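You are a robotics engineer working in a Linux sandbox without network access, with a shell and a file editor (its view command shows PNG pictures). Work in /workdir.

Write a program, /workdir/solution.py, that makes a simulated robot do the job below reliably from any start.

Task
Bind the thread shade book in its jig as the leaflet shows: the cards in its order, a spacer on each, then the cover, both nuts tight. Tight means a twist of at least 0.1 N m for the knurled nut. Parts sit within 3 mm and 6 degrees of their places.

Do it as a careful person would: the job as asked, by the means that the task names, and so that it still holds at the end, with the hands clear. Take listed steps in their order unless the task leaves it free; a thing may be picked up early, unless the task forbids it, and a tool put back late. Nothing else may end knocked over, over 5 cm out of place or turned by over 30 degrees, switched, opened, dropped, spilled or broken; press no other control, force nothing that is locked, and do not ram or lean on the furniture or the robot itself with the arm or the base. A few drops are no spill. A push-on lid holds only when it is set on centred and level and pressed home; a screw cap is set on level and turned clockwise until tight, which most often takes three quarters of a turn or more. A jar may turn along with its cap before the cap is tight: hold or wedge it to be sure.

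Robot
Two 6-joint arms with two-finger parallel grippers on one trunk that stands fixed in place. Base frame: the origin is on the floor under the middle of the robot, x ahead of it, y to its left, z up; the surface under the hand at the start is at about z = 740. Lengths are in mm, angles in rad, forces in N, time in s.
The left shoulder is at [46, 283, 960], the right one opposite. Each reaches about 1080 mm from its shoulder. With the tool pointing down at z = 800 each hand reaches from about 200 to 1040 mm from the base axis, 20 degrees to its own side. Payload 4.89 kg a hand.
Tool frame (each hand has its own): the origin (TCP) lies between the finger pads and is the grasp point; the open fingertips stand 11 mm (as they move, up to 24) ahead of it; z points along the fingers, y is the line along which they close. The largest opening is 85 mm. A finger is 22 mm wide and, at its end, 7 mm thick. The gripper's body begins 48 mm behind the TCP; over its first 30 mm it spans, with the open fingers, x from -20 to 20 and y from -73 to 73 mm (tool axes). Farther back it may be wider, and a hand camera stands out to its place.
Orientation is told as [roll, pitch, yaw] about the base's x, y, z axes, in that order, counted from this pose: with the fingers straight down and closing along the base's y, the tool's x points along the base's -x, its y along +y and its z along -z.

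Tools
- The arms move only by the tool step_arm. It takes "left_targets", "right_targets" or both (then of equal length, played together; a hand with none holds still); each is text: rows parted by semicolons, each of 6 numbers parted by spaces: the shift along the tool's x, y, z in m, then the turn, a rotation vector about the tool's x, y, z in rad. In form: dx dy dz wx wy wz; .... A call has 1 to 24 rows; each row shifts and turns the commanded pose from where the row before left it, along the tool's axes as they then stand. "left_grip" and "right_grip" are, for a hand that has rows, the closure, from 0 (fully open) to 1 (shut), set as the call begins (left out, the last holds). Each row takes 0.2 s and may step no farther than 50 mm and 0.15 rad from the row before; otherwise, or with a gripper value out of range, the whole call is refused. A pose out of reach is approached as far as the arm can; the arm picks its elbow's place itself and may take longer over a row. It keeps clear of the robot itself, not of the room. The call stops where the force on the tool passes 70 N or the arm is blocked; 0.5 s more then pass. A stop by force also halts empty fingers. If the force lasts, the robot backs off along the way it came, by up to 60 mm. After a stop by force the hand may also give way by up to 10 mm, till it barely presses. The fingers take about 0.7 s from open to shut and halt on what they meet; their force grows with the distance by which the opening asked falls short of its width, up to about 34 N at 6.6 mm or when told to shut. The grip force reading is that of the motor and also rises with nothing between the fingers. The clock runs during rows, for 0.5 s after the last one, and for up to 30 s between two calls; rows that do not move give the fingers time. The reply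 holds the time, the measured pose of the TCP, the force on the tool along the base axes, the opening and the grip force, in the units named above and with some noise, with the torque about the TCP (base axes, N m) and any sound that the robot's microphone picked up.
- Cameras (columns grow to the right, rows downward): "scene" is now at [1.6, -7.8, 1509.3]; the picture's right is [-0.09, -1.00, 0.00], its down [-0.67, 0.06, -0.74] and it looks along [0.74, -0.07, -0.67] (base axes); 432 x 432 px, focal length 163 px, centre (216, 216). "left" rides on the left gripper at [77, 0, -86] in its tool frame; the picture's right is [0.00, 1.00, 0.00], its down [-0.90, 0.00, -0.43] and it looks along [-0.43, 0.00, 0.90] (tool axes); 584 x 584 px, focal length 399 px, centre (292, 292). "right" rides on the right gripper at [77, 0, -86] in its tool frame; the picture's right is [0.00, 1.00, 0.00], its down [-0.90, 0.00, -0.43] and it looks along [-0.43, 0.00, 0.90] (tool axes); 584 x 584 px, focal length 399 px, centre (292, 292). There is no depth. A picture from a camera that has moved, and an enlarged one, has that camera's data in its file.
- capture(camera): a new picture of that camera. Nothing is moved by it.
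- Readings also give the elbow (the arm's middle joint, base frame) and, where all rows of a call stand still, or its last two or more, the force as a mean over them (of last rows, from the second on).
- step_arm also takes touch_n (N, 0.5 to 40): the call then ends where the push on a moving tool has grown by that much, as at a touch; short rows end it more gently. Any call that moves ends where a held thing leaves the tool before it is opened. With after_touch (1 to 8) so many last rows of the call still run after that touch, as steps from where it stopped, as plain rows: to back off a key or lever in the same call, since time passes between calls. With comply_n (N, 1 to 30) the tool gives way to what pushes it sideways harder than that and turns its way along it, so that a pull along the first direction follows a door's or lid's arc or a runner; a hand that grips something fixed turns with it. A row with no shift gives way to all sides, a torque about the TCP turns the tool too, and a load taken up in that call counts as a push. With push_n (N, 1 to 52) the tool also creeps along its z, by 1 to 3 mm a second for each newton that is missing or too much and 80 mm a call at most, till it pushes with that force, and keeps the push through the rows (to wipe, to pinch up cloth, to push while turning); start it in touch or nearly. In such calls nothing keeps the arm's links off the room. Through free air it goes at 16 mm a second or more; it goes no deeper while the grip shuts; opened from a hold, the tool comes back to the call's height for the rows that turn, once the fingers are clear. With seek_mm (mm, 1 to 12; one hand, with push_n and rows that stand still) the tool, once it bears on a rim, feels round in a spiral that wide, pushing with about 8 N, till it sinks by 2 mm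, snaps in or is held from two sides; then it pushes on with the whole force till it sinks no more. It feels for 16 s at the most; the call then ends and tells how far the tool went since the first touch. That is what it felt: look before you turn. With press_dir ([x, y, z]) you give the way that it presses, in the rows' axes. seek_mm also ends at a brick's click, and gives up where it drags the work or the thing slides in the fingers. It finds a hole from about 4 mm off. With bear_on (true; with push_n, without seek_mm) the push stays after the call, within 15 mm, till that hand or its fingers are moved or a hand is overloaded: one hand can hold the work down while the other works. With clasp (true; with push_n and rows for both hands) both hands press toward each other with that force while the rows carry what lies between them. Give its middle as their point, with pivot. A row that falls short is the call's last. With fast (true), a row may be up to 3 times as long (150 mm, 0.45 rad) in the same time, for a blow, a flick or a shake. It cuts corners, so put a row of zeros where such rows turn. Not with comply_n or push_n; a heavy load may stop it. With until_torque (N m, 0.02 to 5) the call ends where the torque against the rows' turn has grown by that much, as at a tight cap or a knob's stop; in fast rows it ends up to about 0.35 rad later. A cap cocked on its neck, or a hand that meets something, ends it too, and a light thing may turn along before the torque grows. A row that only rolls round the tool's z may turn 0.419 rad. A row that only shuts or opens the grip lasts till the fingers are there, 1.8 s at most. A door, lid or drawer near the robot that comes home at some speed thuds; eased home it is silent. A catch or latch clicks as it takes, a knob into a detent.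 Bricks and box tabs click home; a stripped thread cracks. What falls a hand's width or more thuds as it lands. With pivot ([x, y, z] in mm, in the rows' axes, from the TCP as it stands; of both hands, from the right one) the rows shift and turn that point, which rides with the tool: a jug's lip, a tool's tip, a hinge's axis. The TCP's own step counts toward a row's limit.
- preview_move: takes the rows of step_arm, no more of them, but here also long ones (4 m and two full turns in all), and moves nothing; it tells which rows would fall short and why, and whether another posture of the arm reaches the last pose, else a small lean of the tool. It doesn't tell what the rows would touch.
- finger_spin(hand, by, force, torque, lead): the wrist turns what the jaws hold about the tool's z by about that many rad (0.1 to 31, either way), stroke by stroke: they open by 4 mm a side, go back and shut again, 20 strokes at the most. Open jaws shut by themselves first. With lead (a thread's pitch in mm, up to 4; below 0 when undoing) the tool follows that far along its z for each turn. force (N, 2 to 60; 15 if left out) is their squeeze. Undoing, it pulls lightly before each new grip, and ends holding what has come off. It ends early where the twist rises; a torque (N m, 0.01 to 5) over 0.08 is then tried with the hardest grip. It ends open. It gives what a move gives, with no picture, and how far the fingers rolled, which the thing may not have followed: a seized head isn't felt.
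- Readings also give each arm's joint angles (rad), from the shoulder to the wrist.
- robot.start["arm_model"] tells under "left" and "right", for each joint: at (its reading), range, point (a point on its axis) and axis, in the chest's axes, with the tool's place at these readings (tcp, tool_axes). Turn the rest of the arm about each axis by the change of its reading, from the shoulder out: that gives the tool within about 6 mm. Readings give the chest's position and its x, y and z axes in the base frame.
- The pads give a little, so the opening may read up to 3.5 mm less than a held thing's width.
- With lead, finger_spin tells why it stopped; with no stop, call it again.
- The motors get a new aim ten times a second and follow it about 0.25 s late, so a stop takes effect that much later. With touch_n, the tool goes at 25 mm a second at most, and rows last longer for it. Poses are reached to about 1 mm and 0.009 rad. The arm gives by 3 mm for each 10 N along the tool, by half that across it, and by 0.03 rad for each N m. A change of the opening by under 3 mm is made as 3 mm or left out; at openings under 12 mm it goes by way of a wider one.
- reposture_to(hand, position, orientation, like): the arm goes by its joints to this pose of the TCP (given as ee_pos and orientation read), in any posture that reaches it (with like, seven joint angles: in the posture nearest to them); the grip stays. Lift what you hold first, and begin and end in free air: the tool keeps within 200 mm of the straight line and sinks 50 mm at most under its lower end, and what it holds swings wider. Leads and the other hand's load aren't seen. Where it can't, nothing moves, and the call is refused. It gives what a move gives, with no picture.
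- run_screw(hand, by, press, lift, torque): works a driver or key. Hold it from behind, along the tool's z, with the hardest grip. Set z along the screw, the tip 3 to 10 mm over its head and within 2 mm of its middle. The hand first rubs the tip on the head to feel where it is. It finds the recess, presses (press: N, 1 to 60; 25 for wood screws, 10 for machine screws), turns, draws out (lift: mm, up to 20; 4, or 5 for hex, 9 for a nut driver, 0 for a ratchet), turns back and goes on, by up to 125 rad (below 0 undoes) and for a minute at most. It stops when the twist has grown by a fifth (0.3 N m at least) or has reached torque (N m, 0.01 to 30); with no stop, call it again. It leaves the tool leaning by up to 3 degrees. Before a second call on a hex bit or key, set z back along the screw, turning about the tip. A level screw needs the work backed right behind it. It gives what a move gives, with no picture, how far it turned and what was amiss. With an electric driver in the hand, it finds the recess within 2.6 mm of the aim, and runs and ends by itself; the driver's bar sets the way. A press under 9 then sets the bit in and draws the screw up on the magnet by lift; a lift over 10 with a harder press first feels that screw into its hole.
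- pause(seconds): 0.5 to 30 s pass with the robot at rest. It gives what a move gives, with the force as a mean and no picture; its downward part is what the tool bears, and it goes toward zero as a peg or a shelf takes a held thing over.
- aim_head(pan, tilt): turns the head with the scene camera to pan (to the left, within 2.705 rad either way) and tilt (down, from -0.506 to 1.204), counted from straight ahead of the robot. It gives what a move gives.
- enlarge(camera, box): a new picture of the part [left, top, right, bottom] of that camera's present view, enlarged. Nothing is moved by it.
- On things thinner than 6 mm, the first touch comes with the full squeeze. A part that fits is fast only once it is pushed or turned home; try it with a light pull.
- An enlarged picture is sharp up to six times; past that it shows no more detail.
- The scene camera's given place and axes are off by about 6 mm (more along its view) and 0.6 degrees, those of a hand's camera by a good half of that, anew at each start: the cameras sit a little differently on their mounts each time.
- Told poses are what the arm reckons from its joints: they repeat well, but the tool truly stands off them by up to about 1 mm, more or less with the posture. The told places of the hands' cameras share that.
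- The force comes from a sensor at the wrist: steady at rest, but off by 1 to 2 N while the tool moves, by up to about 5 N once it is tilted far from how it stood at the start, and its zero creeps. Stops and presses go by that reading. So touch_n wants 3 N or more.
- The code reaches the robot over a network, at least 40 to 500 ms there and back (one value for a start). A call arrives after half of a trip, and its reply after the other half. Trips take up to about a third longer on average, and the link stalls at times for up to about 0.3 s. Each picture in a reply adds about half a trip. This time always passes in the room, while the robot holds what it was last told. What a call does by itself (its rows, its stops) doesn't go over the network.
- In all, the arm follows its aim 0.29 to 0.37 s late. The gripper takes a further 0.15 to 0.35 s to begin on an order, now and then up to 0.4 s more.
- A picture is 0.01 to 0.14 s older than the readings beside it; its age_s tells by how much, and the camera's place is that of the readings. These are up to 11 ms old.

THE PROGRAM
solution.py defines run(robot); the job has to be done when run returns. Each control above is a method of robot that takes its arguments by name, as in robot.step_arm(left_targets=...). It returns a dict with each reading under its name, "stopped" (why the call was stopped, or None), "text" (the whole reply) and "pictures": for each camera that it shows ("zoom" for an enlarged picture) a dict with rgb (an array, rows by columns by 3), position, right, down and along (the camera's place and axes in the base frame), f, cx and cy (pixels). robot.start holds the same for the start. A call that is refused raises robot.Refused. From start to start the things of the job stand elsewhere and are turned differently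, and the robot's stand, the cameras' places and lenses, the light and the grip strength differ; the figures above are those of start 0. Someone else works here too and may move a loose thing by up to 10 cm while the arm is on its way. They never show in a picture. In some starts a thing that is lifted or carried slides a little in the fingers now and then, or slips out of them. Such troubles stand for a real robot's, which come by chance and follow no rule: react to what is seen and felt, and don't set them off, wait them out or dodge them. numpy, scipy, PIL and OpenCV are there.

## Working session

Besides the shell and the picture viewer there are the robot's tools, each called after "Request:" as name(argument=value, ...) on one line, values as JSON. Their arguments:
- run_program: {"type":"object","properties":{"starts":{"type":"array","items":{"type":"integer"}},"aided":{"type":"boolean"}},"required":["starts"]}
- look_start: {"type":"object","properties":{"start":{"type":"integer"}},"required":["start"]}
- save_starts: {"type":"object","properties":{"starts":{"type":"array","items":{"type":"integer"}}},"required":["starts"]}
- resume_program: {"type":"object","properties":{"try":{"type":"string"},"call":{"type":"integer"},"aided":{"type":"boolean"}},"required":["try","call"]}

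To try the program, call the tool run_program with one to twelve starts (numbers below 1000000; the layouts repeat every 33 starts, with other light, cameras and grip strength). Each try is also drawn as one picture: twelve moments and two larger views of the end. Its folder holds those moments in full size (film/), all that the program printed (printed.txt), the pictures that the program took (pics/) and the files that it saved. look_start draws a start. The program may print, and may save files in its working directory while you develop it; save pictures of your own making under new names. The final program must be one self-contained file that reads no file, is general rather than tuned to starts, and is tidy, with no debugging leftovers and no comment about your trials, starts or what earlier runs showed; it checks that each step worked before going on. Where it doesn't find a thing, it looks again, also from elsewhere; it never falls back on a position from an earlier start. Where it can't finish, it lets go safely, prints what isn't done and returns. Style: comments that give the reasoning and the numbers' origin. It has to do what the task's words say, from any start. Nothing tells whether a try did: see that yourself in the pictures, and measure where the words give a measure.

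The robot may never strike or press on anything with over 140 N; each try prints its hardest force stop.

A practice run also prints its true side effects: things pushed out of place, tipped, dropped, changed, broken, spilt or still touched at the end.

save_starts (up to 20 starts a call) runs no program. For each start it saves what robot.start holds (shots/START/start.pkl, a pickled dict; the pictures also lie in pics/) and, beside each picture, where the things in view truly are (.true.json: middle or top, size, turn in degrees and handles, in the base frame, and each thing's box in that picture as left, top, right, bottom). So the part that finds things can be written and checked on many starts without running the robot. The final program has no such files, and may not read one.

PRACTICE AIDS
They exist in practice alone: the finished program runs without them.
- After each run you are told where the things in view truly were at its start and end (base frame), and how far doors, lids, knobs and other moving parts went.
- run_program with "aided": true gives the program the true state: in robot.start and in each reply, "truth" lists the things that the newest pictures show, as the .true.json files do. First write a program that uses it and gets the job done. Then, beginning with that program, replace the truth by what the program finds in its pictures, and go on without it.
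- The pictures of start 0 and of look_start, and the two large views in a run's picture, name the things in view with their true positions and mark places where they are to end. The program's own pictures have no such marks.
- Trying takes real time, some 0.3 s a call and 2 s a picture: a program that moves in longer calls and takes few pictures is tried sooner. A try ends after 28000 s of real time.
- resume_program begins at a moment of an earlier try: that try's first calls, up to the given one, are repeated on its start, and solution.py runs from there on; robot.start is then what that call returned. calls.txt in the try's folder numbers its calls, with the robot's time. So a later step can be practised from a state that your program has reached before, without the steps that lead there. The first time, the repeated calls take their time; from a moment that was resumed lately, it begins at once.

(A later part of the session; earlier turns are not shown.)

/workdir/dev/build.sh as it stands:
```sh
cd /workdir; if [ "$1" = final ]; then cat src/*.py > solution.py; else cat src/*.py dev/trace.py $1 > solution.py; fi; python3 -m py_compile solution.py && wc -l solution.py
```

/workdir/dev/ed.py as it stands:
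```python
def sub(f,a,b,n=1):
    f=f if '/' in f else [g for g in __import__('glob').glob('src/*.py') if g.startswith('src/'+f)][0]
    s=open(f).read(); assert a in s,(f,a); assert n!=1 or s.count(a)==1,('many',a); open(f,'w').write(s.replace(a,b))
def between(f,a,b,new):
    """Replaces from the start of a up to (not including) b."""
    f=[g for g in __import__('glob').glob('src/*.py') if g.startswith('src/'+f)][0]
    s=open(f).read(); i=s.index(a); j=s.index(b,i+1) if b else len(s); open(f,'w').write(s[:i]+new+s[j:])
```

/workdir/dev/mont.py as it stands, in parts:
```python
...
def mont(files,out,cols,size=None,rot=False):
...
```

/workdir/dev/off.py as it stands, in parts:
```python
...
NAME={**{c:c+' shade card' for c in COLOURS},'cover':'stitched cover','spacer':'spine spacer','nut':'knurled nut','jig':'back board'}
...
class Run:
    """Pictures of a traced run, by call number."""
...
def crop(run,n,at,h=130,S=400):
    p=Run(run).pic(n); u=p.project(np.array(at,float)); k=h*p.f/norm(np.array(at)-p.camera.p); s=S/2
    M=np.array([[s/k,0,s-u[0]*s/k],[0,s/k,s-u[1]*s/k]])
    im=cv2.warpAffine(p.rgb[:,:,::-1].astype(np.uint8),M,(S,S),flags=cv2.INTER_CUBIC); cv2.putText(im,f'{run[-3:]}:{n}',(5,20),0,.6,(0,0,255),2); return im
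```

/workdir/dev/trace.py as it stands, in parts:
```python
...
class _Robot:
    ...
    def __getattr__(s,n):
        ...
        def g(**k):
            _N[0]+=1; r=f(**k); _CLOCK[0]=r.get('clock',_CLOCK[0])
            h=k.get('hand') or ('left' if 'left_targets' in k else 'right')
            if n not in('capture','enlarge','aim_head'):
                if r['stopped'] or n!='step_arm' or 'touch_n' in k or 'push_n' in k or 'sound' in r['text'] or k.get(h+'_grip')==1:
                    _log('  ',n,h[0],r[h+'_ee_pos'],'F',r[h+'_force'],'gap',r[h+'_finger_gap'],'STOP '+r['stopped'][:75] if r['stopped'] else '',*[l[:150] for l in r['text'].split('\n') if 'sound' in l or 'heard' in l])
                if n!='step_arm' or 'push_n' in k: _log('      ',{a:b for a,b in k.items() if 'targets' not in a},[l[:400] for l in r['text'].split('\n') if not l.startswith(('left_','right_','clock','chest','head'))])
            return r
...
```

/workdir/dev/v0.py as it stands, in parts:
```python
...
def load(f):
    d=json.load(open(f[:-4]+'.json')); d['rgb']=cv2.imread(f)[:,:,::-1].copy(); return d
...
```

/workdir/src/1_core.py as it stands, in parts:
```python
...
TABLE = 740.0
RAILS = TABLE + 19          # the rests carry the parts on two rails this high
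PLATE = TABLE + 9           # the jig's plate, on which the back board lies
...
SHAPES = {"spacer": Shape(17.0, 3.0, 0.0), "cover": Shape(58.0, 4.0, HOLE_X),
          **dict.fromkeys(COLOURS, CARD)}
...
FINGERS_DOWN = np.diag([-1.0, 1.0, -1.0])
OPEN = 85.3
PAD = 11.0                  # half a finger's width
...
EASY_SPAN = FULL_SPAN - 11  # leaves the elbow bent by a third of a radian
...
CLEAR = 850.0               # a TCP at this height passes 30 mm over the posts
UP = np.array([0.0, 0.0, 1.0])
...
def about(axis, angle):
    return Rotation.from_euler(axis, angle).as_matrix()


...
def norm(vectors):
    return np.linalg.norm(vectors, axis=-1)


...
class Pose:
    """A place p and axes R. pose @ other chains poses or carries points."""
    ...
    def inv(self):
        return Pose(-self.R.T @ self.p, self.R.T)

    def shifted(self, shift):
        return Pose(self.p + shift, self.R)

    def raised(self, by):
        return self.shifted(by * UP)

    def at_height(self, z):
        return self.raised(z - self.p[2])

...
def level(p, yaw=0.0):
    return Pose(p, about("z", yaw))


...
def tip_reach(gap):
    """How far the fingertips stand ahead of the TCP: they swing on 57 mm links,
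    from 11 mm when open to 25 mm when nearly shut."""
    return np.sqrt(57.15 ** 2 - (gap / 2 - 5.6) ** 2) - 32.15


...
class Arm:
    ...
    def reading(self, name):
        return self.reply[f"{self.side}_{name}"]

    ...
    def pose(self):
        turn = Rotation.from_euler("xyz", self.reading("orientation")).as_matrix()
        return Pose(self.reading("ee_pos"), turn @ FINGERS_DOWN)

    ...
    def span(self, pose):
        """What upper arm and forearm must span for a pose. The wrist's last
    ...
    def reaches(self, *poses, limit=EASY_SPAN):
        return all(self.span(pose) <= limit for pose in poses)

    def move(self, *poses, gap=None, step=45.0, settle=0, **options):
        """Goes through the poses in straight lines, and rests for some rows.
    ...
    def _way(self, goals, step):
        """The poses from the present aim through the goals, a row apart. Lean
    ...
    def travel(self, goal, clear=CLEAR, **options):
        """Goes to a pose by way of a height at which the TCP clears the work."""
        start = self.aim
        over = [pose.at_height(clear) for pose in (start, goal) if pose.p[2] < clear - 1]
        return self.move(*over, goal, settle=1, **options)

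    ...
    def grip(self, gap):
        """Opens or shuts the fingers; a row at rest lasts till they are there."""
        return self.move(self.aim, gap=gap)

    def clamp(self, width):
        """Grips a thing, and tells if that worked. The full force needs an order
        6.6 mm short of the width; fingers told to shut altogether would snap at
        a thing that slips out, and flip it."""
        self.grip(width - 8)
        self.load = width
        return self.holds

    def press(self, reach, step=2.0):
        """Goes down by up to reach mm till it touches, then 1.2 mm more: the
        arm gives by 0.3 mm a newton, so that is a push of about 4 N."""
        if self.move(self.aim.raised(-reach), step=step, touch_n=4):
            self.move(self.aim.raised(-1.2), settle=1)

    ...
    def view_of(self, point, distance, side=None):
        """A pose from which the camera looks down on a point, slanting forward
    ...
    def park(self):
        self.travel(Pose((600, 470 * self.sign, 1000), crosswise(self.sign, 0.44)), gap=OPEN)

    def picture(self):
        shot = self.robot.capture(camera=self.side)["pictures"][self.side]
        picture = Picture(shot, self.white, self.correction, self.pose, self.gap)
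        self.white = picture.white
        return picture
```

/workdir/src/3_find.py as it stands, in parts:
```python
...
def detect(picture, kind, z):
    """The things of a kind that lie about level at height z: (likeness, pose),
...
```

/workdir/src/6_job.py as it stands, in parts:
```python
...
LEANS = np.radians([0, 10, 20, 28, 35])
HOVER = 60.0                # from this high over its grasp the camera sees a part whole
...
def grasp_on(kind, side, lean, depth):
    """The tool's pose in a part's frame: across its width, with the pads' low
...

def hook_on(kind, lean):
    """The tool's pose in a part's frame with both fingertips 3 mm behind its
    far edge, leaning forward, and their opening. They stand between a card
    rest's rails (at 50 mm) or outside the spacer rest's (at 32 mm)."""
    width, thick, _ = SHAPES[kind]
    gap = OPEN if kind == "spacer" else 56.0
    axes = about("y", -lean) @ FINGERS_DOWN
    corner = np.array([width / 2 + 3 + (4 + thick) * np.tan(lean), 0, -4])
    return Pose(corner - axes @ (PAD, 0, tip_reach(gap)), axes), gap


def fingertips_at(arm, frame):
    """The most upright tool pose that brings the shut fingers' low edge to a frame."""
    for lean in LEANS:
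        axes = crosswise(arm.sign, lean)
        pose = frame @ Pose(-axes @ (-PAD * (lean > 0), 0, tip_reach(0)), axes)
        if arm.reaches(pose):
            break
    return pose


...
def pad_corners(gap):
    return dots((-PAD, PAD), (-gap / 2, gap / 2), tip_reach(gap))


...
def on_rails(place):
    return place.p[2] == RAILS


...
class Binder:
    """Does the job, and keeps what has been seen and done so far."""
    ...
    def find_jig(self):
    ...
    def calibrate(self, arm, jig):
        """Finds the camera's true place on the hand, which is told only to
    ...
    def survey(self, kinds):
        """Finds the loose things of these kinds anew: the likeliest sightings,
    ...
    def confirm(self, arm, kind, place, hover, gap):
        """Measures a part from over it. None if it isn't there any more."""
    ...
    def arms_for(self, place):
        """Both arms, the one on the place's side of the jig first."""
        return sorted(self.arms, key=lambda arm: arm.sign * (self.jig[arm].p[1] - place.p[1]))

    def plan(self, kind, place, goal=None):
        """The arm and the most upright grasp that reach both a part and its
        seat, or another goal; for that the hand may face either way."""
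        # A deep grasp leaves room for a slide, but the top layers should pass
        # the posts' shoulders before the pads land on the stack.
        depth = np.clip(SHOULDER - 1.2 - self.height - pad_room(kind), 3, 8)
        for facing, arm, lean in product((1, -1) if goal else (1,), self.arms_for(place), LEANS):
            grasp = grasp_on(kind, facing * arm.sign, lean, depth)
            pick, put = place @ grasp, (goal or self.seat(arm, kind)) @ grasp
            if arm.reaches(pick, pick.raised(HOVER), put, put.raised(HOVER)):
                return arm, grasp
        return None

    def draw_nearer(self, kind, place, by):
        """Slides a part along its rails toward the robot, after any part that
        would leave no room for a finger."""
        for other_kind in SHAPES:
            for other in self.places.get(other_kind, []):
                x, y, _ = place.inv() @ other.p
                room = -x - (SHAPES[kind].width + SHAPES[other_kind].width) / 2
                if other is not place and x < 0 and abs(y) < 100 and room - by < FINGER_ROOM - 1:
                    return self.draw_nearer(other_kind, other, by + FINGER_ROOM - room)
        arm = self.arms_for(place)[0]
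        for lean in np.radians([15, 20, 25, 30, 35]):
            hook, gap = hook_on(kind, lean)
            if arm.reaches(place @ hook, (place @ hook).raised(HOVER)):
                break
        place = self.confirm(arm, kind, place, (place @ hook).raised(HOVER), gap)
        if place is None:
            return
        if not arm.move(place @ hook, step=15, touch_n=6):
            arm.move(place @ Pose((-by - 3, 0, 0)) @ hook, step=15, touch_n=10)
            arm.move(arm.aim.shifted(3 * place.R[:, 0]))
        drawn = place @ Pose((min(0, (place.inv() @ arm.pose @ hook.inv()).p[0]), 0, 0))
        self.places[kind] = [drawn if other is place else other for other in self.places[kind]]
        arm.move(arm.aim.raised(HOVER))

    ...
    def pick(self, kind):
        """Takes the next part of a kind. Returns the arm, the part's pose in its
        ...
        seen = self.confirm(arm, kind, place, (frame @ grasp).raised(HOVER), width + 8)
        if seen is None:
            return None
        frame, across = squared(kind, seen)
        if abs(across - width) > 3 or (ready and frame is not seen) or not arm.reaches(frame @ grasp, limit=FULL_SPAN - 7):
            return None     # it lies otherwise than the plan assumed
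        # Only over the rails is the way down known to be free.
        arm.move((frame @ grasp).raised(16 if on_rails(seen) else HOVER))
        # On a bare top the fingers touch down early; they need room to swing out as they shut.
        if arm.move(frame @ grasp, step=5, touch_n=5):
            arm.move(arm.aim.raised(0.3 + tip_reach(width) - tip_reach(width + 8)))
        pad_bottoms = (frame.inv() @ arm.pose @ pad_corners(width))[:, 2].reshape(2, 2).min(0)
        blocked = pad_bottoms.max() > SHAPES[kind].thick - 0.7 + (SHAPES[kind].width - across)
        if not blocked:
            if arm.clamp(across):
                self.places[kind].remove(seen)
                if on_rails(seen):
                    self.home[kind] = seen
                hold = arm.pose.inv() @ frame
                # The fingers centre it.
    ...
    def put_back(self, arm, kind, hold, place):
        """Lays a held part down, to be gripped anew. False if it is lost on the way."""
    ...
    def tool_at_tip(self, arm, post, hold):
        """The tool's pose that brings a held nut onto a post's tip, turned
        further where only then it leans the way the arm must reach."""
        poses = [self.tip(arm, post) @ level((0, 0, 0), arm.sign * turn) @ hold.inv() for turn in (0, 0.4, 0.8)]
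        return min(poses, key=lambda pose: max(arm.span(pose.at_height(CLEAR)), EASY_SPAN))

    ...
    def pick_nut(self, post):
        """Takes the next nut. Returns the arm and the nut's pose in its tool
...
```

Request:
resume_program(try="025_start143", call=363)

```text
start 143: the program did not end by itself; ended at 22586 s after 16474 calls; force stops 0; side effects: none; picture: runs/027_start143/film.png
truly, at the start (base frame, mm): red shade card middle [901.0, -37.0, 761.0], turned -93.0 degrees; spine spacer middle [803.0, -259.0, 760.0], turned -86.0 degrees; yellow shade card middle [965.0, 374.0, 761.0], turned -85.0 degrees; spine spacer middle [853.0, -256.0, 760.0], turned -86.0 degrees; green shade card middle [806.0, -33.0, 761.0], turned -93.0 degrees; spine spacer middle [903.0, -253.0, 760.0], turned -86.0 degrees; blue shade card middle [776.0, 357.0, 761.0], turned -85.0 degrees; spine spacer middle [953.0, -250.0, 760.0], turned -86.0 degrees; purple shade card middle [996.0, -42.0, 761.0], turned -93.0 degrees; spine spacer middle [1003.0, -246.0, 760.0], turned -86.0 degrees; stitched cover middle [870.0, 365.0, 761.0], turned -85.0 degrees; knurled nut middle [977.0, 547.0, 746.0], turned 172.0 degrees; knurled nut middle [805.0, 524.0, 746.0], turned 116.0 degrees; left card rest middle [870.0, 365.0, 749.0], turned -85.0 degrees; back board middle [811.0, 180.0, 770.0], turned -90.0 degrees
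truly, at the end (base frame, mm): red shade card middle [811.0, 180.0, 755.0], turned -90.0 degrees; spine spacer middle [752.0, 94.0, 751.0], turned -82.0 degrees; yellow shade card middle [810.0, 181.0, 760.0], turned -90.0 degrees; spine spacer middle [831.0, 180.0, 756.0], turned -90.0 degrees; green shade card middle [811.0, 180.0, 765.0], turned -90.0 degrees; spine spacer middle [830.0, 180.0, 761.0], turned -90.0 degrees; blue shade card middle [811.0, 181.0, 770.0], turned -90.0 degrees; spine spacer middle [831.0, 180.0, 766.0], turned -90.0 degrees; purple shade card middle [996.0, -42.0, 761.0], turned -93.0 degrees; spine spacer middle [890.0, 128.0, 741.0], turned -92.0 degrees; stitched cover middle [870.0, 365.0, 761.0], turned -85.0 degrees; right card rest middle [901.0, -37.0, 749.0], turned -93.0 degrees; shade book leaflet middle [1159.0, 91.0, 873.0], turned -90.0 degrees; spacer rest middle [903.0, -253.0, 749.0], turned -86.0 degrees; back board middle [810.0, 180.0, 770.0], turned -90.0 degrees; hooped cloth middle [1215.0, -319.0, 745.0], turned -88.0 degrees
```

```bash
cd /workdir; head -24 runs/027_start143/trace.txt | cut -c1-200; du -sh runs/027_start143; df -h . | tail -1
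```

```text
[0 0] > pick purple
[0 0] > draw_nearer purple <995.0,-45.0,759.0 y-0.050 t0.000> 45
[0 0] > confirm R purple <995.0,-45.0,759.0 y-0.050 t0.000> <1028.5,-46.7,838.0 y-0.050 t2.531> 56.00
[3 736]   measure pic3 purple <995.1,-40.8,759.7 y-0.061 t0.012> sh 1.00 d [-0.1  4.2  0.7] [ 12.  -0. -11.]
[3 736] < confirm <995.1,-40.8,759.0 y-0.061 t0.000>
[4 739]    step_arm r (1025.50,-45.70,816.30) F (0.00,0.00,-1.00) gap 56.40 
[4 739]   SHORT R <1028.5,-42.8,778.0 y-0.061 t2.531> <1025.5,-45.7,816.3 y-0.046 t2.529> 822.73 clock: 738.6 left_ee_pos: [598.9, 469.3, 1000.3] left_orientation: [-0.002, 0.44, 1.573] left_force: [-
[5 740] < draw_nearer None
[5 740] < pick None
[5 740] > pick purple
[5 740] > draw_nearer purple <992.3,-40.6,759.0 y-0.061 t0.000> 45
[5 740] > confirm R purple <992.3,-40.6,759.0 y-0.061 t0.000> <1025.7,-42.7,838.0 y-0.061 t2.531> 56.00
[6 741]   SHORT R <1025.7,-42.7,838.0 y-0.061 t2.531> <1023.7,-45.5,866.9 y-0.053 t2.529> 819.58 clock: 740.9 left_ee_pos: [598.9, 469.3, 1000.3] left_orientation: [-0.002, 0.44, 1.573] left_force: [-
[7 741]   measure pic7 purple <995.4,-40.2,759.7 y-0.060 t0.012> sh 1.00 d [3.1 0.6 0.7] [12. -1.  1.]
[7 741] < confirm <995.4,-40.2,759.0 y-0.060 t0.000>
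[8 744]    step_arm r (1025.10,-44.10,815.20) F (0.20,0.10,-1.30) gap 56.40 
[8 744]   SHORT R <1028.8,-42.2,778.0 y-0.060 t2.531> <1025.1,-44.1,815.2 y-0.054 t2.521> 823.20 clock: 744.0 left_ee_pos: [598.9, 469.3, 1000.3] left_orientation: [-0.002, 0.44, 1.573] left_force: [-
[9 745] < draw_nearer None
[9 745] < pick None
[9 745] > pick purple
[9 745] > draw_nearer purple <992.0,-40.0,759.0 y-0.060 t0.000> 45
[9 745] > confirm R purple <992.0,-40.0,759.0 y-0.060 t0.000> <1025.4,-42.0,838.0 y-0.060 t2.531> 56.00
[11 747]   measure pic11 purple <995.1,-40.8,759.7 y-0.060 t0.012> sh 1.00 d [ 3.1 -0.6  0.7] [12. -1. -1.]
[11 747] < confirm <995.1,-40.8,759.0 y-0.060 t0.000>
1.7G	runs/027_start143
/dev/vda        252G  5.6G   76G   7% /
```

```bash
cd /workdir && rm -rf runs/027_start143/pics runs/027_start143/pics.pkl; ls shots | tr '\n' ' '; ls dev; ls shots/0 shots/0/pics; head -c 900 shots/0/pics/*scene*.true.json
```

```text
0 1 10 11 12 13 14 15 16 17 18 19 2 20 21 22 23 24 25 26 27 28 29 3 30 31 32 33 34 35 36 37 38 39 4 5 6 7 8 9 ba0.py
ba1.py
base.py
base2.py
build.sh
ed.py
kin.py
layouts.pkl
leaf.py
mont.py
nutview.py
off.py
resume.py
slides.py
src_024
stats.py
t_cal.py
t_cls.py
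t_det.py
t_leaf.py
t_leaf2.py
t_loc.py
t_mask.py
t_model.py
t_part.py
t_plan.py
t_pmodel.py
t_seat.py
t_val.py
tr.sh
trace.py
v0.py
x.py
x_drop.py
x_nut.py
x_nut2.py
x_nut3.py
x_nut4.py
shots/0:
pics
start.pkl

shots/0/pics:
000_left.json
000_left.png
000_left.true.json
000_right.json
000_right.png
000_right.true.json
000_scene.json
000_scene.png
000_scene.true.json
{"time_s": 0.0, "things": [{"name": "red shade card", "centre": [811.0, -89.0, 761.0], "size": [150.0, 58.0, 5.0], "yaw": -87.0, "tilt": 0, "foot_top_z": [759.0, 764.0], "box": [204, 216, 227, 224]}, {"name": "spine spacer", "centre": [788.0, -362.0, 760.0], "size": [150.0, 17.0, 3.0], "yaw": -76.0, "tilt": 0, "foot_top_z": [759.0, 762.0], "box": [245, 216, 266, 223]}, {"name": "yellow shade card", "centre": [987.0, 310.0, 761.0], "size": [150.0, 58.0, 5.0], "yaw": -80.0, "tilt": 0, "foot_top_z": [759.0, 764.0], "box": [148, 203, 170, 211]}, {"name": "spine spacer", "centre": [836.0, -349.0, 760.0], "size": [150.0, 17.0, 3.0], "yaw": -76.0, "tilt": 0, "foot_top_z": [759.0, 762.0], "box": [242, 211, 262, 218]}, {"name": "green shade card", "centre": [716.0, -94.0, 761.0], "size": [150.0, 58.0, 5.0], "yaw": -87.0, "tilt": 0, "foot_top_z": [759.0, 764.0], "box": [205, 225, 230, 235]}, {"nam
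```

```bash
cd /workdir && cat dev/t_plan.py; python3 -c "
import pickle;L=pickle.load(open('dev/layouts.pkl','rb'));print(type(L),len(L));k=list(L)[0] if isinstance(L,dict) else 0;print(str(L[k])[:700])"
```

```text
exec(open('dev/off.py').read())
L=pickle.load(open('dev/layouts.pkl','rb'))
st=pickle.load(open('runs/008_start6/log.pkl','rb'))[2]
class R: start=st
A={h:Arm(R,h) for h in('left','right')}
def grasp_on(kind,side,lean,offset,depth=4):
    R=about('x',-side*lean)@about('z',side*np.pi/2)@FINGERS_DOWN
    return Pose((0,side*offset,-depth+PAD*np.sin(lean))-R[:,2]*tip_reach(SHAPES[kind].width),R)
for s,T in L.items():
    g=lambda n:[t for t in T if t['name']==n]
    if not g('back board'): print(s,'no jig'); continue
    J=level([*g('back board')[0]['centre'][:2],PLATE]); msg=f"{s:2d} J{J.p[0]:.0f},{J.p[1]:4.0f} "
    for kind in ('red','purple','yellow','cover','spacer'):
        if not g(NAME[kind]): continue
        t=max(g(NAME[kind]),key=lambda t:t['centre'][0]); X=level([*t['centre'][:2],RAILS],np.radians(t['yaw']+90))
        a=A['left' if kind in('yellow','cover') else 'right']; seat=J@Pose((HOLE_X-SHAPES[kind].hole_x,0,3))
        best=None
        for d in range(0,200,5):
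            for lean in range(0,46,5):
                G=grasp_on(kind,a.sign,np.radians(lean),10)
                if a.reaches(X@Pose((-d,0,0))@G,(X@Pose((-d,0,0))@G).raised(50),seat@G,(seat@G).raised(55)): best=(d,lean); break
            if best: break
        msg+=f" {kind[:3]}{best}".replace(', ',',')
    for t in g('knurled nut'):
        P=Pose([*t['centre'][:2],767],FINGERS_DOWN); msg+=f" n({t['centre'][0]:.0f},{t['centre'][1]:.0f}):{A['left'].span(P):.0f}"
    print(msg)
<class 'dict'> 33
[{'name': 'red shade card', 'centre': [811.0, -89.0, 761.0], 'size': [150.0, 58.0, 5.0], 'yaw': -87.0, 'tilt': 0, 'foot_top_z': [759.0, 764.0], 'box': [204, 216, 227, 224]}, {'name': 'spine spacer', 'centre': [788.0, -362.0, 760.0], 'size': [150.0, 17.0, 3.0], 'yaw': -76.0, 'tilt': 0, 'foot_top_z': [759.0, 762.0], 'box': [245, 216, 266, 223]}, {'name': 'yellow shade card', 'centre': [987.0, 310.0, 761.0], 'size': [150.0, 58.0, 5.0], 'yaw': -80.0, 'tilt': 0, 'foot_top_z': [759.0, 764.0], 'box': [148, 203, 170, 211]}, {'name': 'spine spacer', 'centre': [836.0, -349.0, 760.0], 'size': [150.0, 17.0, 3.0], 'yaw': -76.0, 'tilt': 0, 'foot_top_z': [759.0, 762.0], 'box': [242, 211, 262, 218]}, {'name
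```

```bash
cd /workdir && cat > dev/t_plan.py <<'E'
exec(open('dev/off.py').read())
L=pickle.load(open('dev/layouts.pkl','rb'))
st=pickle.load(open('runs/008_start6/log.pkl','rb'))[2]
class R: start=st
for s,T in L.items():
    g=lambda n:[t for t in T if t['name']==n]
    if not g('back board'): print(s,'no jig'); continue
    b=Binder(R); J=level([*g('back board')[0]['centre'][:2],PLATE]); b.jig={a:J for a in b.arms}
    msg=f"{s:2d} J{J.p[0]:.0f},{J.p[1]:4.0f} "
    for kind,h in (('red',4),('yellow',9),('purple',24),('cover',29),('spacer',26)):
        if not g(NAME[kind]): msg+=' no'+kind; continue
        b.height=h
        t=max(g(NAME[kind]),key=lambda t:t['centre'][0]); X=level([*t['centre'][:2],RAILS],np.radians(t['yaw']+90))
        if b.plan(kind,X): continue
        by=next((by for by in range(5,160,5) if b.plan(kind,X@Pose((4-by,0,0)))),None)
        arm=b.arms_for(X)[0]
        sp=[max(arm.span(X@hook_on(kind,l)[0]),arm.span((X@hook_on(kind,l)[0]).raised(HOVER))) for l in np.radians([15,25,35,45,55])]
        msg+=f" {kind[:3]}({X.p[0]:.0f},{X.p[1]:.0f}) by{by} "+('ok' if min(sp[:3])<=EASY_SPAN else '!!'+str(np.int32(sp)))
    print(msg)
E
timeout 300 python3 dev/t_plan.py
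```

```text
 0 J811,  80  spa(982,-312) by40 ok
 1 J861,  30  pur(1041,-173) by95 !![886 847 816 796 787]
 2 J861,  80 
 3 J811, 130  pur(960,-44) by35 ok spa(1044,-264) by80 ok
4 no jig
 5 J811,  80  pur(959,-83) by40 ok
 6 J811,  80 
 7 J811, -20  pur(1003,-221) by35 ok spa(1034,-382) by90 ok
 8 J861, 130  yel(1011,309) by55 ok
9 no jig
10 J811,  30 
11 J811, 180  pur(996,-42) by50 !![886 850 822 805 799] spa(1003,-246) by50 ok
12 no jig
13 J811, 130 
14 no jig
15 J811, -20 
16 J811,  80 
17 no jig
18 no jig
19 J811,  80 
20 J811, 130 
21 J861,  80 
22 J811, -20  yel(941,169) by15 ok spa(987,-393) by15 ok
23 J811, 180  pur(984,-14) by40 !![884 847 817 798 790]
24 J811,  30 
25 J861, 130 
26 J811,  80 
27 J811,  80 
28 J811, 130  spa(1021,-256) by85 ok
29 J811,  80  spa(980,-323) by20 ok
30 J811, 180 
31 no jig
32 J861,  80  pur(939,-94) by15 ok spa(1016,-342) by40 ok
```

```bash
cd /workdir && python3 - <<'E'
exec(open('dev/ed.py').read())
between('6','def hook_on(kind, lean):','def fingertips_at(','''def rake_for(arm, kind, place):
    """How to draw a part nearer: the tool's pose in its frame, leaning forward,
    and whether the fingertips stand 3 mm behind its far edge. Where the arm
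    doesn't reach that far, they press on its near half."""
    width, thick, _ = SHAPES[kind]
    for behind, lean in product((True, False), np.radians([15, 20, 25, 30, 35])):
        axes = about("y", -lean) @ FINGERS_DOWN
        corner = (width / 2 + 3 + (4 + thick) * np.tan(lean), 0, -4) if behind else (-width / 4, 0, 12)
        rake = Pose(corner - axes @ (PAD, 0, tip_reach(rake_gap(kind))), axes)
        if arm.reaches(place @ rake, (place @ rake).raised(HOVER)):
            break
    return rake, behind


def rake_gap(kind):
    """Fingertips pass between a card rest's rails (at 50 mm), and outside the
    spacer rest's (at 32 mm)."""
    return OPEN if kind == "spacer" else 56.0


''')
between('6','''        for lean in np.radians([15, 20, 25, 30, 35]):
            hook, gap''','''        self.places[kind] = [drawn if''','''        rake, behind = rake_for(arm, kind, place)
        place = self.confirm(arm, kind, place, (place @ rake).raised(HOVER), rake_gap(kind))
        if place is None:
            return
        if not arm.move(place @ rake, step=15, touch_n=6):
            if not behind:
                arm.press(15)
            arm.move(arm.aim.shifted(-(by + 3) * place.R[:, 0]), step=15, touch_n=10)
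            if behind:
                arm.move(arm.aim.shifted(3 * place.R[:, 0]))
        drawn = place @ Pose((min(0, (place.inv() @ arm.pose @ rake.inv()).p[0]), 0, 0))
''')
sub('6','''        # On a bare top the fingers touch down early; they need room to swing out as they shut.
        if arm.move(frame @ grasp, step=5, touch_n=5):
            arm.move(arm.aim.raised(0.3 + tip_reach(width) - tip_reach(width + 8)))
''','''        # On a bare top the fingers touch down early. They stay in touch, or they would ride up on the part.
        arm.move(frame @ grasp, step=5, touch_n=5)
''')
E
sed -n '/def draw_nearer/,/def drag_clear/p' src/6_job.py
cat > /tmp/body.py <<'E'
kind='purple'; place=level((995,-45,759),-0.05)
b.places={k:[] for k in [*SHAPES,'nut']}; b.places[kind]=[place]; b.working=L
for _ in range(4):
    t=b.pick(kind)
    if t: break
else: return
arm,hold,_,_=t
place=level((800,-430,740),0); b.put_back(arm,kind,hold,place); arm.grip(66); arm.move(arm.aim.raised(60))
for arm,lean,up in ((R,0,0),(R,0,1),(R,0.35,0),(R,0.35,1),(R,0.6,0),(R,0.6,1)):
    grasp=grasp_on(kind,arm.sign,lean,8)
    place=b.confirm(arm,kind,place,(place@grasp).raised(HOVER),66)
    if place is None: break
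    arm.move((place@grasp).raised(16)); arm.move(place@grasp,step=5,touch_n=5)
    z0=(arm.pose@pad_corners(arm.gap))[:,2].min(); a0=arm.aim.p[2]-arm.pose.p[2]
    arm.move(arm.aim.raised(up),settle=1); z1=(arm.pose@pad_corners(arm.gap))[:,2].min(); f1=arm.reading('force')
    ok=arm.clamp(58); z2=(arm.pose@pad_corners(arm.gap))[:,2].min(); g=arm.gap; f2=arm.reading('force')
    arm.move(arm.aim.raised(8),step=3); g2=arm.gap
    print(lean,up,'touch %.1f aim %+.1f then %.1f'%(z0,a0,z1),f1[2],'shut %.1f'%z2,f2[2],ok,g,g2)
    arm.move(arm.aim.raised(-5),step=3); arm.grip(66); arm.move(arm.aim.raised(30))
E
python3 - <<'E'
s=open('/workdir/dev/trace.py').read()
if '_N[0]>' not in s:
    s=s.replace("            _N[0]+=1; r=f(**k)","            if _N[0]>900: raise SystemExit('call cap')\n            _N[0]+=1; r=f(**k)")
    open('/workdir/dev/trace.py','w').write(s)
E
grep -n "call cap" dev/trace.py; python3 dev/resume.py 023_start143 344 /tmp/body.py && sh dev/build.sh dev/x.py
```

```text
    def draw_nearer(self, kind, place, by):
        """Slides a part along its rails toward the robot, after any part that
        would leave no room for a finger."""
        for other_kind in SHAPES:
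            for other in self.places.get(other_kind, []):
                x, y, _ = place.inv() @ other.p
                room = -x - (SHAPES[kind].width + SHAPES[other_kind].width) / 2
                if other is not place and x < 0 and abs(y) < 100 and room - by < FINGER_ROOM - 1:
                    return self.draw_nearer(other_kind, other, by + FINGER_ROOM - room)
        arm = self.arms_for(place)[0]
        rake, behind = rake_for(arm, kind, place)
        place = self.confirm(arm, kind, place, (place @ rake).raised(HOVER), rake_gap(kind))
        if place is None:
            return
        if not arm.move(place @ rake, step=15, touch_n=6):
            if not behind:
                arm.press(15)
            arm.move(arm.aim.shifted(-(by + 3) * place.R[:, 0]), step=15, touch_n=10)
            if behind:
                arm.move(arm.aim.shifted(3 * place.R[:, 0]))
        drawn = place @ Pose((min(0, (place.inv() @ arm.pose @ rake.inv()).p[0]), 0, 0))
        self.places[kind] = [drawn if other is place else other for other in self.places[kind]]
        arm.move(arm.aim.raised(HOVER))

    def drag_clear(self, arm, kind, place):
52:            if _N[0]>900: raise SystemExit('call cap')
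1580 solution.py
```

Request:
resume_program(try="025_start143", call=363)

```text
start 143: the program ran to its end; ended at 844 s after 79 calls; force stops 0; side effects: none; picture: runs/028_start143/film.png
truly, at the start (base frame, mm): red shade card middle [901.0, -37.0, 761.0], turned -93.0 degrees; spine spacer middle [803.0, -259.0, 760.0], turned -86.0 degrees; yellow shade card middle [965.0, 374.0, 761.0], turned -85.0 degrees; spine spacer middle [853.0, -256.0, 760.0], turned -86.0 degrees; green shade card middle [806.0, -33.0, 761.0], turned -93.0 degrees; spine spacer middle [903.0, -253.0, 760.0], turned -86.0 degrees; blue shade card middle [776.0, 357.0, 761.0], turned -85.0 degrees; spine spacer middle [953.0, -250.0, 760.0], turned -86.0 degrees; purple shade card middle [996.0, -42.0, 761.0], turned -93.0 degrees; spine spacer middle [1003.0, -246.0, 760.0], turned -86.0 degrees; stitched cover middle [870.0, 365.0, 761.0], turned -85.0 degrees; knurled nut middle [977.0, 547.0, 746.0], turned 172.0 degrees; knurled nut middle [805.0, 524.0, 746.0], turned 116.0 degrees; left card rest middle [870.0, 365.0, 749.0], turned -85.0 degrees; back board middle [811.0, 180.0, 770.0], turned -90.0 degrees
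truly, at the end (base frame, mm): red shade card middle [811.0, 180.0, 755.0], turned -90.0 degrees; spine spacer middle [752.0, 94.0, 751.0], turned -82.0 degrees; yellow shade card middle [810.0, 181.0, 760.0], turned -90.0 degrees; spine spacer middle [831.0, 180.0, 756.0], turned -90.0 degrees; green shade card middle [811.0, 180.0, 765.0], turned -90.0 degrees; spine spacer middle [830.0, 180.0, 761.0], turned -90.0 degrees; blue shade card middle [811.0, 181.0, 770.0], turned -90.0 degrees; spine spacer middle [831.0, 180.0, 766.0], turned -90.0 degrees; purple shade card middle [809.0, -430.0, 742.0], turned -93.0 degrees; spine spacer middle [890.0, 128.0, 741.0], turned -92.0 degrees; stitched cover middle [870.0, 365.0, 761.0], turned -85.0 degrees; spacer rest middle [903.0, -253.0, 749.0], turned -86.0 degrees; left card rest middle [870.0, 365.0, 749.0], turned -85.0 degrees; right card rest middle [901.0, -37.0, 749.0], turned -93.0 degrees; hooped cloth middle [1215.0, -319.0, 745.0], turned -88.0 degrees; back board middle [810.0, 180.0, 770.0], turned -90.0 degrees
0 0 touch 739.4 aim -0.0 then 739.4 0.8 shut 740.8 9.7 False 49.1 47.5
0 1 touch 739.4 aim -0.0 then 740.5 0.9 shut 740.5 8.8 False 48.1 46.7
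0.35 0 touch 739.5 aim -0.0 then 739.5 0.4 shut 739.9 5.1 True 58.1 58.1
0.35 1 touch 739.5 aim -0.0 then 740.3 -0.1 shut 739.7 2.2 True 58.1 58.1
0.6 0 touch 739.6 aim -0.0 then 739.5 -0.2 shut 739.9 4.5 True 58.1 58.1
0.6 1 touch 739.6 aim -0.0 then 740.4 -0.5 shut 739.8 2.6 True 58.1 58.1
```

```bash
cd /workdir && python3 - <<'E'
exec(open('dev/ed.py').read())
sub('6','''        for facing, arm, lean in product((1, -1) if goal else (1,), self.arms_for(place), LEANS):
''','''        # On a bare top, only the pads' corners get low enough, so the hand leans.
        leans = LEANS if on_rails(place) else LEANS[2:]
        for facing, arm, lean in product((1, -1) if goal else (1,), self.arms_for(place), leans):
''')
E
cat > dev/x_ndrop.py <<'E'


def _run(robot):
    b=Binder(robot)
    for a in b.arms: a.park()
    jig=b.find_jig()
    for a in b.arms: b.calibrate(a,jig)
    b.rounds=0; b.survey(['nut']); rng=np.random.default_rng(int(robot.start['left_ee_pos'][0]*10))
    for k in range(6):
        b.rounds=0
        if not b.places['nut']: break
        rest=b.places['nut'][1:]
        t=b.pick_nut('left post')
        if not t: b.places['nut']=rest; continue
        arm,hold=t; a=arm.aim; g=b.tool_at_tip(arm,'left post',hold).at_height(CLEAR); u=rng.uniform(0.05,0.9)
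        way=arm._way([a.at_height(CLEAR),g],30); i=int(np.clip(u*len(way),2,len(way)-2))
        arm.move(*way[1:i]); arm.move(*way[i:i+4],gap=21); at=arm.pose.p
        arm.travel(arm.view_of(at*(1,1,0)+TABLE*UP,400),gap=OPEN)
        r=robot.capture(camera=arm.side); p=arm.picture()
        T=[t for t in r['truth'] if t['name']=='knurled nut'] if isinstance(r['truth'],list) else r['truth']
        T=[t for t in T if all(norm(np.array(t['centre'][:2])-o.p[:2])>10 for o in rest)]
        S=[(round(float(s),2),q.p.round()) for s,q in detect(p,'nut',TABLE) if T and norm(q.p[:2]-T[0]['centre'][:2])<20]
        print(p.n,'from',way[i].p.round(),[(t['centre'],t['tilt']) for t in T],S[:1])
        ok=T and T[0]['tilt']<10 and T[0]['centre'][2]<748
        b.places['nut']=rest+([level([*T[0]['centre'][:2],TABLE])] if ok else [])
    for a in b.arms: a.park()
E
sh dev/build.sh dev/x_ndrop.py
```

```text
1573 solution.py
```

Request:
run_program(starts=[3,10,13,16], aided=true)

```text
start 3: the program ran to its end; ended at 150 s after 76 calls; force stops 0; side effects: none; picture: runs/029_start3/film.png
truly, at the start (base frame, mm): red shade card middle [866.0, -52.0, 761.0], turned -85.0 degrees; spine spacer middle [844.0, -265.0, 760.0], turned -90.0 degrees; yellow shade card middle [859.0, 331.0, 761.0], turned -94.0 degrees; spine spacer middle [894.0, -265.0, 760.0], turned -90.0 degrees; green shade card middle [771.0, -60.0, 761.0], turned -85.0 degrees; spine spacer middle [944.0, -264.0, 760.0], turned -90.0 degrees; blue shade card middle [669.0, 345.0, 761.0], turned -94.0 degrees; spine spacer middle [994.0, -264.0, 760.0], turned -90.0 degrees; purple shade card middle [960.0, -44.0, 761.0], turned -85.0 degrees; spine spacer middle [1044.0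, -264.0, 760.0], turned -90.0 degrees; stitched cover middle [764.0, 338.0, 761.0], turned -94.0 degrees; knurled nut middle [942.0, 333.0, 746.0], turned -65.0 degrees; left card rest middle [764.0, 338.0, 749.0], turned -94.0 degrees; right card rest middle [866.0, -52.0, 749.0], turned -85.0 degrees; back board middle [811.0, 130.0, 770.0], turned -90.0 degrees
truly, at the end (base frame, mm): red shade card middle [866.0, -52.0, 761.0], turned -85.0 degrees; spine spacer middle [844.0, -265.0, 760.0], turned -90.0 degrees; yellow shade card middle [859.0, 331.0, 761.0], turned -94.0 degrees; spine spacer middle [894.0, -265.0, 760.0], turned -90.0 degrees; green shade card middle [771.0, -60.0, 761.0], turned -85.0 degrees; spine spacer middle [944.0, -264.0, 760.0], turned -90.0 degrees; blue shade card middle [669.0, 345.0, 761.0], turned -94.0 degrees; spine spacer middle [994.0, -264.0, 760.0], turned -90.0 degrees; purple shade card middle [960.0, -44.0, 761.0], turned -85.0 degrees; spine spacer middle [1044.0, -264.0, 760.0], turned -90.0 degrees; stitched cover middle [763.0, 338.0, 761.0], turned -95.0 degrees; knurled nut middle [907.0, 250.0, 746.0], turned -127.0 degrees; knurled nut middle [800.0, 320.0, 754.0], turned 168.0 degrees; left card rest middle [764.0, 338.0, 749.0], turned -94.0 degrees
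62 from [894. 268. 850.] [([907.0, 250.0, 746.0], 180)] [(1.0, array([909., 252., 740.]))]
74 from [823. 322. 850.] [([907.0, 250.0, 746.0], 180), ([800.0, 320.0, 754.0], 180)] [(1.0, array([909., 252., 740.]))]

start 10: the program ran to its end; ended at 153 s after 76 calls; force stops 0; side effects: none; picture: runs/029_start10/film.png
truly, at the start (base frame, mm): red shade card middle [766.0, -175.0, 761.0], turned -83.0 degrees; spine spacer middle [681.0, -371.0, 760.0], turned -109.0 degrees; yellow shade card middle [871.0, 216.0, 761.0], turned -95.0 degrees; spine spacer middle [728.0, -387.0, 760.0], turned -109.0 degrees; green shade card middle [671.0, -187.0, 761.0], turned -83.0 degrees; spine spacer middle [775.0, -403.0, 760.0], turned -109.0 degrees; blue shade card middle [682.0, 231.0, 761.0], turned -95.0 degrees; spine spacer middle [823.0, -419.0, 760.0], turned -109.0 degrees; purple shade card middle [860.0, -164.0, 761.0], turned -83.0 degrees; spine spacer middle [870.0, -435.0, 760.0], turned -109.0 degrees; stitched cover middle [776.0, 223.0, 761.0], turned -95.0 degrees; right card rest middle [766.0, -175.0, 749.0], turned -83.0 degrees; spacer rest middle [775.0, -403.0, 749.0], turned -109.0 degrees; left card rest middle [776.0, 223.0, 749.0], turned -95.0 degrees; back board middle [811.0, 30.0, 770.0], turned -90.0 degrees
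truly, at the end (base frame, mm): red shade card middle [766.0, -175.0, 761.0], turned -83.0 degrees; spine spacer middle [681.0, -371.0, 760.0], turned -109.0 degrees; yellow shade card middle [871.0, 216.0, 761.0], turned -95.0 degrees; spine spacer middle [728.0, -387.0, 760.0], turned -109.0 degrees; green shade card middle [671.0, -187.0, 761.0], turned -83.0 degrees; spine spacer middle [775.0, -403.0, 760.0], turned -109.0 degrees; blue shade card middle [682.0, 231.0, 761.0], turned -95.0 degrees; spine spacer middle [823.0, -419.0, 760.0], turned -109.0 degrees; purple shade card middle [860.0, -164.0, 761.0], turned -83.0 degrees; spine spacer middle [870.0, -435.0, 760.0], turned -109.0 degrees; stitched cover middle [776.0, 223.0, 761.0], turned -95.0 degrees; knurled nut middle [776.0, 281.0, 769.0], turned -32.0 degrees; knurled nut middle [865.0, 359.0, 746.0], turned -133.0 degrees; spacer rest middle [775.0, -403.0, 749.0], turned -109.0 degrees; left card rest middle [776.0, 223.0, 749.0], turned -95.0 degrees; right card rest middle [766.0, -175.0, 749.0], turned -83.0 degrees
62 from [778. 274. 850.] [([776.0, 281.0, 769.0], 0)] [(0.51, array([773., 284., 740.]))]
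74 from [865. 356. 850.] [([776.0, 281.0, 769.0], 0), ([865.0, 359.0, 746.0], 0)] [(0.47, array([769., 281., 740.]))]

start 13: the program ran to its end; ended at 210 s after 100 calls; force stops 0; side effects: none; picture: runs/029_start13/film.png
truly, at the start (base frame, mm): red shade card middle [827.0, -40.0, 761.0], turned -94.0 degrees; spine spacer middle [728.0, -238.0, 760.0], turned -115.0 degrees; yellow shade card middle [859.0, 409.0, 761.0], turned -79.0 degrees; spine spacer middle [774.0, -259.0, 760.0], turned -115.0 degrees; green shade card middle [733.0, -34.0, 761.0], turned -94.0 degrees; spine spacer middle [819.0, -280.0, 760.0], turned -115.0 degrees; blue shade card middle [673.0, 372.0, 761.0], turned -79.0 degrees; spine spacer middle [865.0, -300.0, 760.0], turned -115.0 degrees; purple shade card middle [922.0, -46.0, 761.0], turned -94.0 degrees; spine spacer middle [910.0, -321.0, 760.0], turned -115.0 degrees; stitched cover middle [766.0, 390.0, 761.0], turned -79.0 degrees; knurled nut middle [678.0, 195.0, 746.0], turned 160.0 degrees; knurled nut middle [941.0, 538.0, 746.0], turned 94.0 degrees; left card rest middle [766.0, 390.0, 749.0], turned -79.0 degrees; spacer rest middle [819.0, -280.0, 749.0], turned -115.0 degrees; back board middle [811.0, 130.0, 770.0], turned -90.0 degrees
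truly, at the end (base frame, mm): red shade card middle [827.0, -40.0, 761.0], turned -94.0 degrees; spine spacer middle [728.0, -238.0, 760.0], turned -115.0 degrees; yellow shade card middle [859.0, 409.0, 761.0], turned -79.0 degrees; spine spacer middle [774.0, -259.0, 760.0], turned -115.0 degrees; green shade card middle [733.0, -34.0, 761.0], turned -94.0 degrees; spine spacer middle [819.0, -280.0, 760.0], turned -115.0 degrees; blue shade card middle [673.0, 372.0, 761.0], turned -79.0 degrees; spine spacer middle [865.0, -300.0, 760.0], turned -115.0 degrees; purple shade card middle [922.0, -46.0, 761.0], turned -94.0 degrees; spine spacer middle [910.0, -321.0, 760.0], turned -115.0 degrees; stitched cover middle [766.0, 390.0, 761.0], turned -79.0 degrees; knurled nut middle [815.0, 182.0, 759.0], turned 169.0 degrees; knurled nut middle [841.0, 228.0, 755.0], turned 128.0 degrees; left card rest middle [766.0, 390.0, 749.0], turned -79.0 degrees; spacer rest middle [819.0, -280.0, 749.0], turned -115.0 degrees
62 from [678. 193. 850.] [([682.0, 195.0, 746.0], 0)] [(1.0, array([683., 195., 740.]))]
74 from [848. 234. 850.] [([841.0, 228.0, 755.0], 0)] [(1.0, array([842., 229., 740.]))]
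86 from [681. 193. 823.] [([680.0, 194.0, 746.0], 0), ([841.0, 228.0, 755.0], 0)] [(1.0, array([681., 194., 740.]))]
98 from [806. 181. 850.] [([815.0, 182.0, 759.0], 0), ([841.0, 228.0, 755.0], 0)] []

start 16: the program ran to its end; ended at 187 s after 100 calls; force stops 0; side effects: none; picture: runs/029_start16/film.png
truly, at the start (base frame, mm): red shade card middle [857.0, -107.0, 761.0], turned -91.0 degrees; spine spacer middle [685.0, -405.0, 760.0], turned -63.0 degrees; yellow shade card middle [875.0, 336.0, 761.0], turned -90.0 degrees; spine spacer middle [730.0, -382.0, 760.0], turned -63.0 degrees; green shade card middle [762.0, -105.0, 761.0], turned -91.0 degrees; spine spacer middle [774.0, -360.0, 760.0], turned -63.0 degrees; blue shade card middle [685.0, 338.0, 761.0], turned -90.0 degrees; spine spacer middle [819.0, -337.0, 760.0], turned -63.0 degrees; purple shade card middle [952.0, -108.0, 761.0], turned -91.0 degrees; spine spacer middle [864.0, -314.0, 760.0], turned -63.0 degrees; stitched cover middle [780.0, 337.0, 761.0], turned -90.0 degrees; knurled nut middle [705.0, 166.0, 746.0], turned -170.0 degrees; knurled nut middle [984.0, 205.0, 746.0], turned 23.0 degrees; spacer rest middle [774.0, -360.0, 749.0], turned -63.0 degrees; back board middle [811.0, 80.0, 770.0], turned -90.0 degrees; left card rest middle [780.0, 337.0, 749.0], turned -90.0 degrees
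truly, at the end (base frame, mm): red shade card middle [857.0, -107.0, 761.0], turned -91.0 degrees; spine spacer middle [685.0, -405.0, 760.0], turned -63.0 degrees; yellow shade card middle [875.0, 336.0, 761.0], turned -90.0 degrees; spine spacer middle [730.0, -382.0, 760.0], turned -63.0 degrees; green shade card middle [762.0, -105.0, 761.0], turned -91.0 degrees; spine spacer middle [774.0, -360.0, 760.0], turned -63.0 degrees; blue shade card middle [685.0, 338.0, 761.0], turned -90.0 degrees; spine spacer middle [819.0, -337.0, 760.0], turned -63.0 degrees; purple shade card middle [952.0, -108.0, 761.0], turned -91.0 degrees; spine spacer middle [864.0, -314.0, 760.0], turned -63.0 degrees; stitched cover middle [780.0, 337.0, 761.0], turned -90.0 degrees; knurled nut middle [679.0, 146.0, 746.0], turned -45.0 degrees; knurled nut middle [914.0, 144.0, 746.0], turned -12.0 degrees; spacer rest middle [774.0, -360.0, 749.0], turned -63.0 degrees; left card rest middle [780.0, 337.0, 749.0], turned -90.0 degrees
62 from [719. 161. 850.] [([712.0, 164.0, 746.0], 0)] [(1.0, array([714., 165., 740.]))]
74 from [982. 205. 823.] [([984.0, 205.0, 746.0], 0)] [(1.0, array([985., 204., 740.]))]
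86 from [772. 146. 850.] [([679.0, 146.0, 746.0], 180)] [(1.0, array([679., 148., 740.]))]
98 from [870. 150. 850.] [([679.0, 146.0, 746.0], 180), ([914.0, 144.0, 746.0], 0)] [(1.0, array([680., 148., 740.]))]
```

```bash
cd /workdir && python3 - <<'E'
exec(open('dev/off.py').read())
L=[('029_start3',62,(907,250,746)),('029_start3',74,(800,320,754)),('029_start16',86,(679,146,746)),('029_start16',62,(712,164,746)),('029_start10',62,(776,281,769)),('029_start13',74,(841,228,755)),('029_start13',98,(815,182,759))]
ims=[crop(r,n,at,30,280) for r,n,at in L]
r=Run('029_start3'); ims.append(crop('029_start3',[n for n in r.by if n<62][-1],(942,333,746),20,280))
mont(ims,'/tmp/m.png',4,280)
E
cat > /tmp/g.py <<'E'
E
grep -h "tilt" -o runs/029_start3/printed.txt | head -1; python3 - <<'E'
import pickle
L=pickle.load(open('/workdir/dev/layouts.pkl','rb'))
print([t for t in L[3] if 'nut' in t['name'] or 'rest' in t['name']])
E
```

```text
[{'name': 'knurled nut', 'centre': [942.0, 333.0, 746.0], 'size': [17.0, 17.0, 13.0], 'yaw': -65.0, 'tilt': 0, 'foot_top_z': [740.0, 753.0]}, {'name': 'left card rest', 'centre': [764.0, 338.0, 749.0], 'size': [130.0, 280.0, 19.0], 'yaw': -94.0, 'tilt': 0, 'foot_top_z': [740.0, 759.0], 'box': [163, 230, 199, 267]}, {'name': 'right card rest', 'centre': [866.0, -52.0, 749.0], 'size': [130.0, 280.0, 19.0], 'yaw': -85.0, 'tilt': 0, 'foot_top_z': [740.0, 759.0], 'box': [237, 228, 260, 262]}, {'name': 'knurled nut', 'centre': [808.0, 574.0, 746.0], 'size': [17.0, 17.0, 13.0], 'yaw': 16.0, 'tilt': 0, 'foot_top_z': [740.0, 753.0]}]
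```

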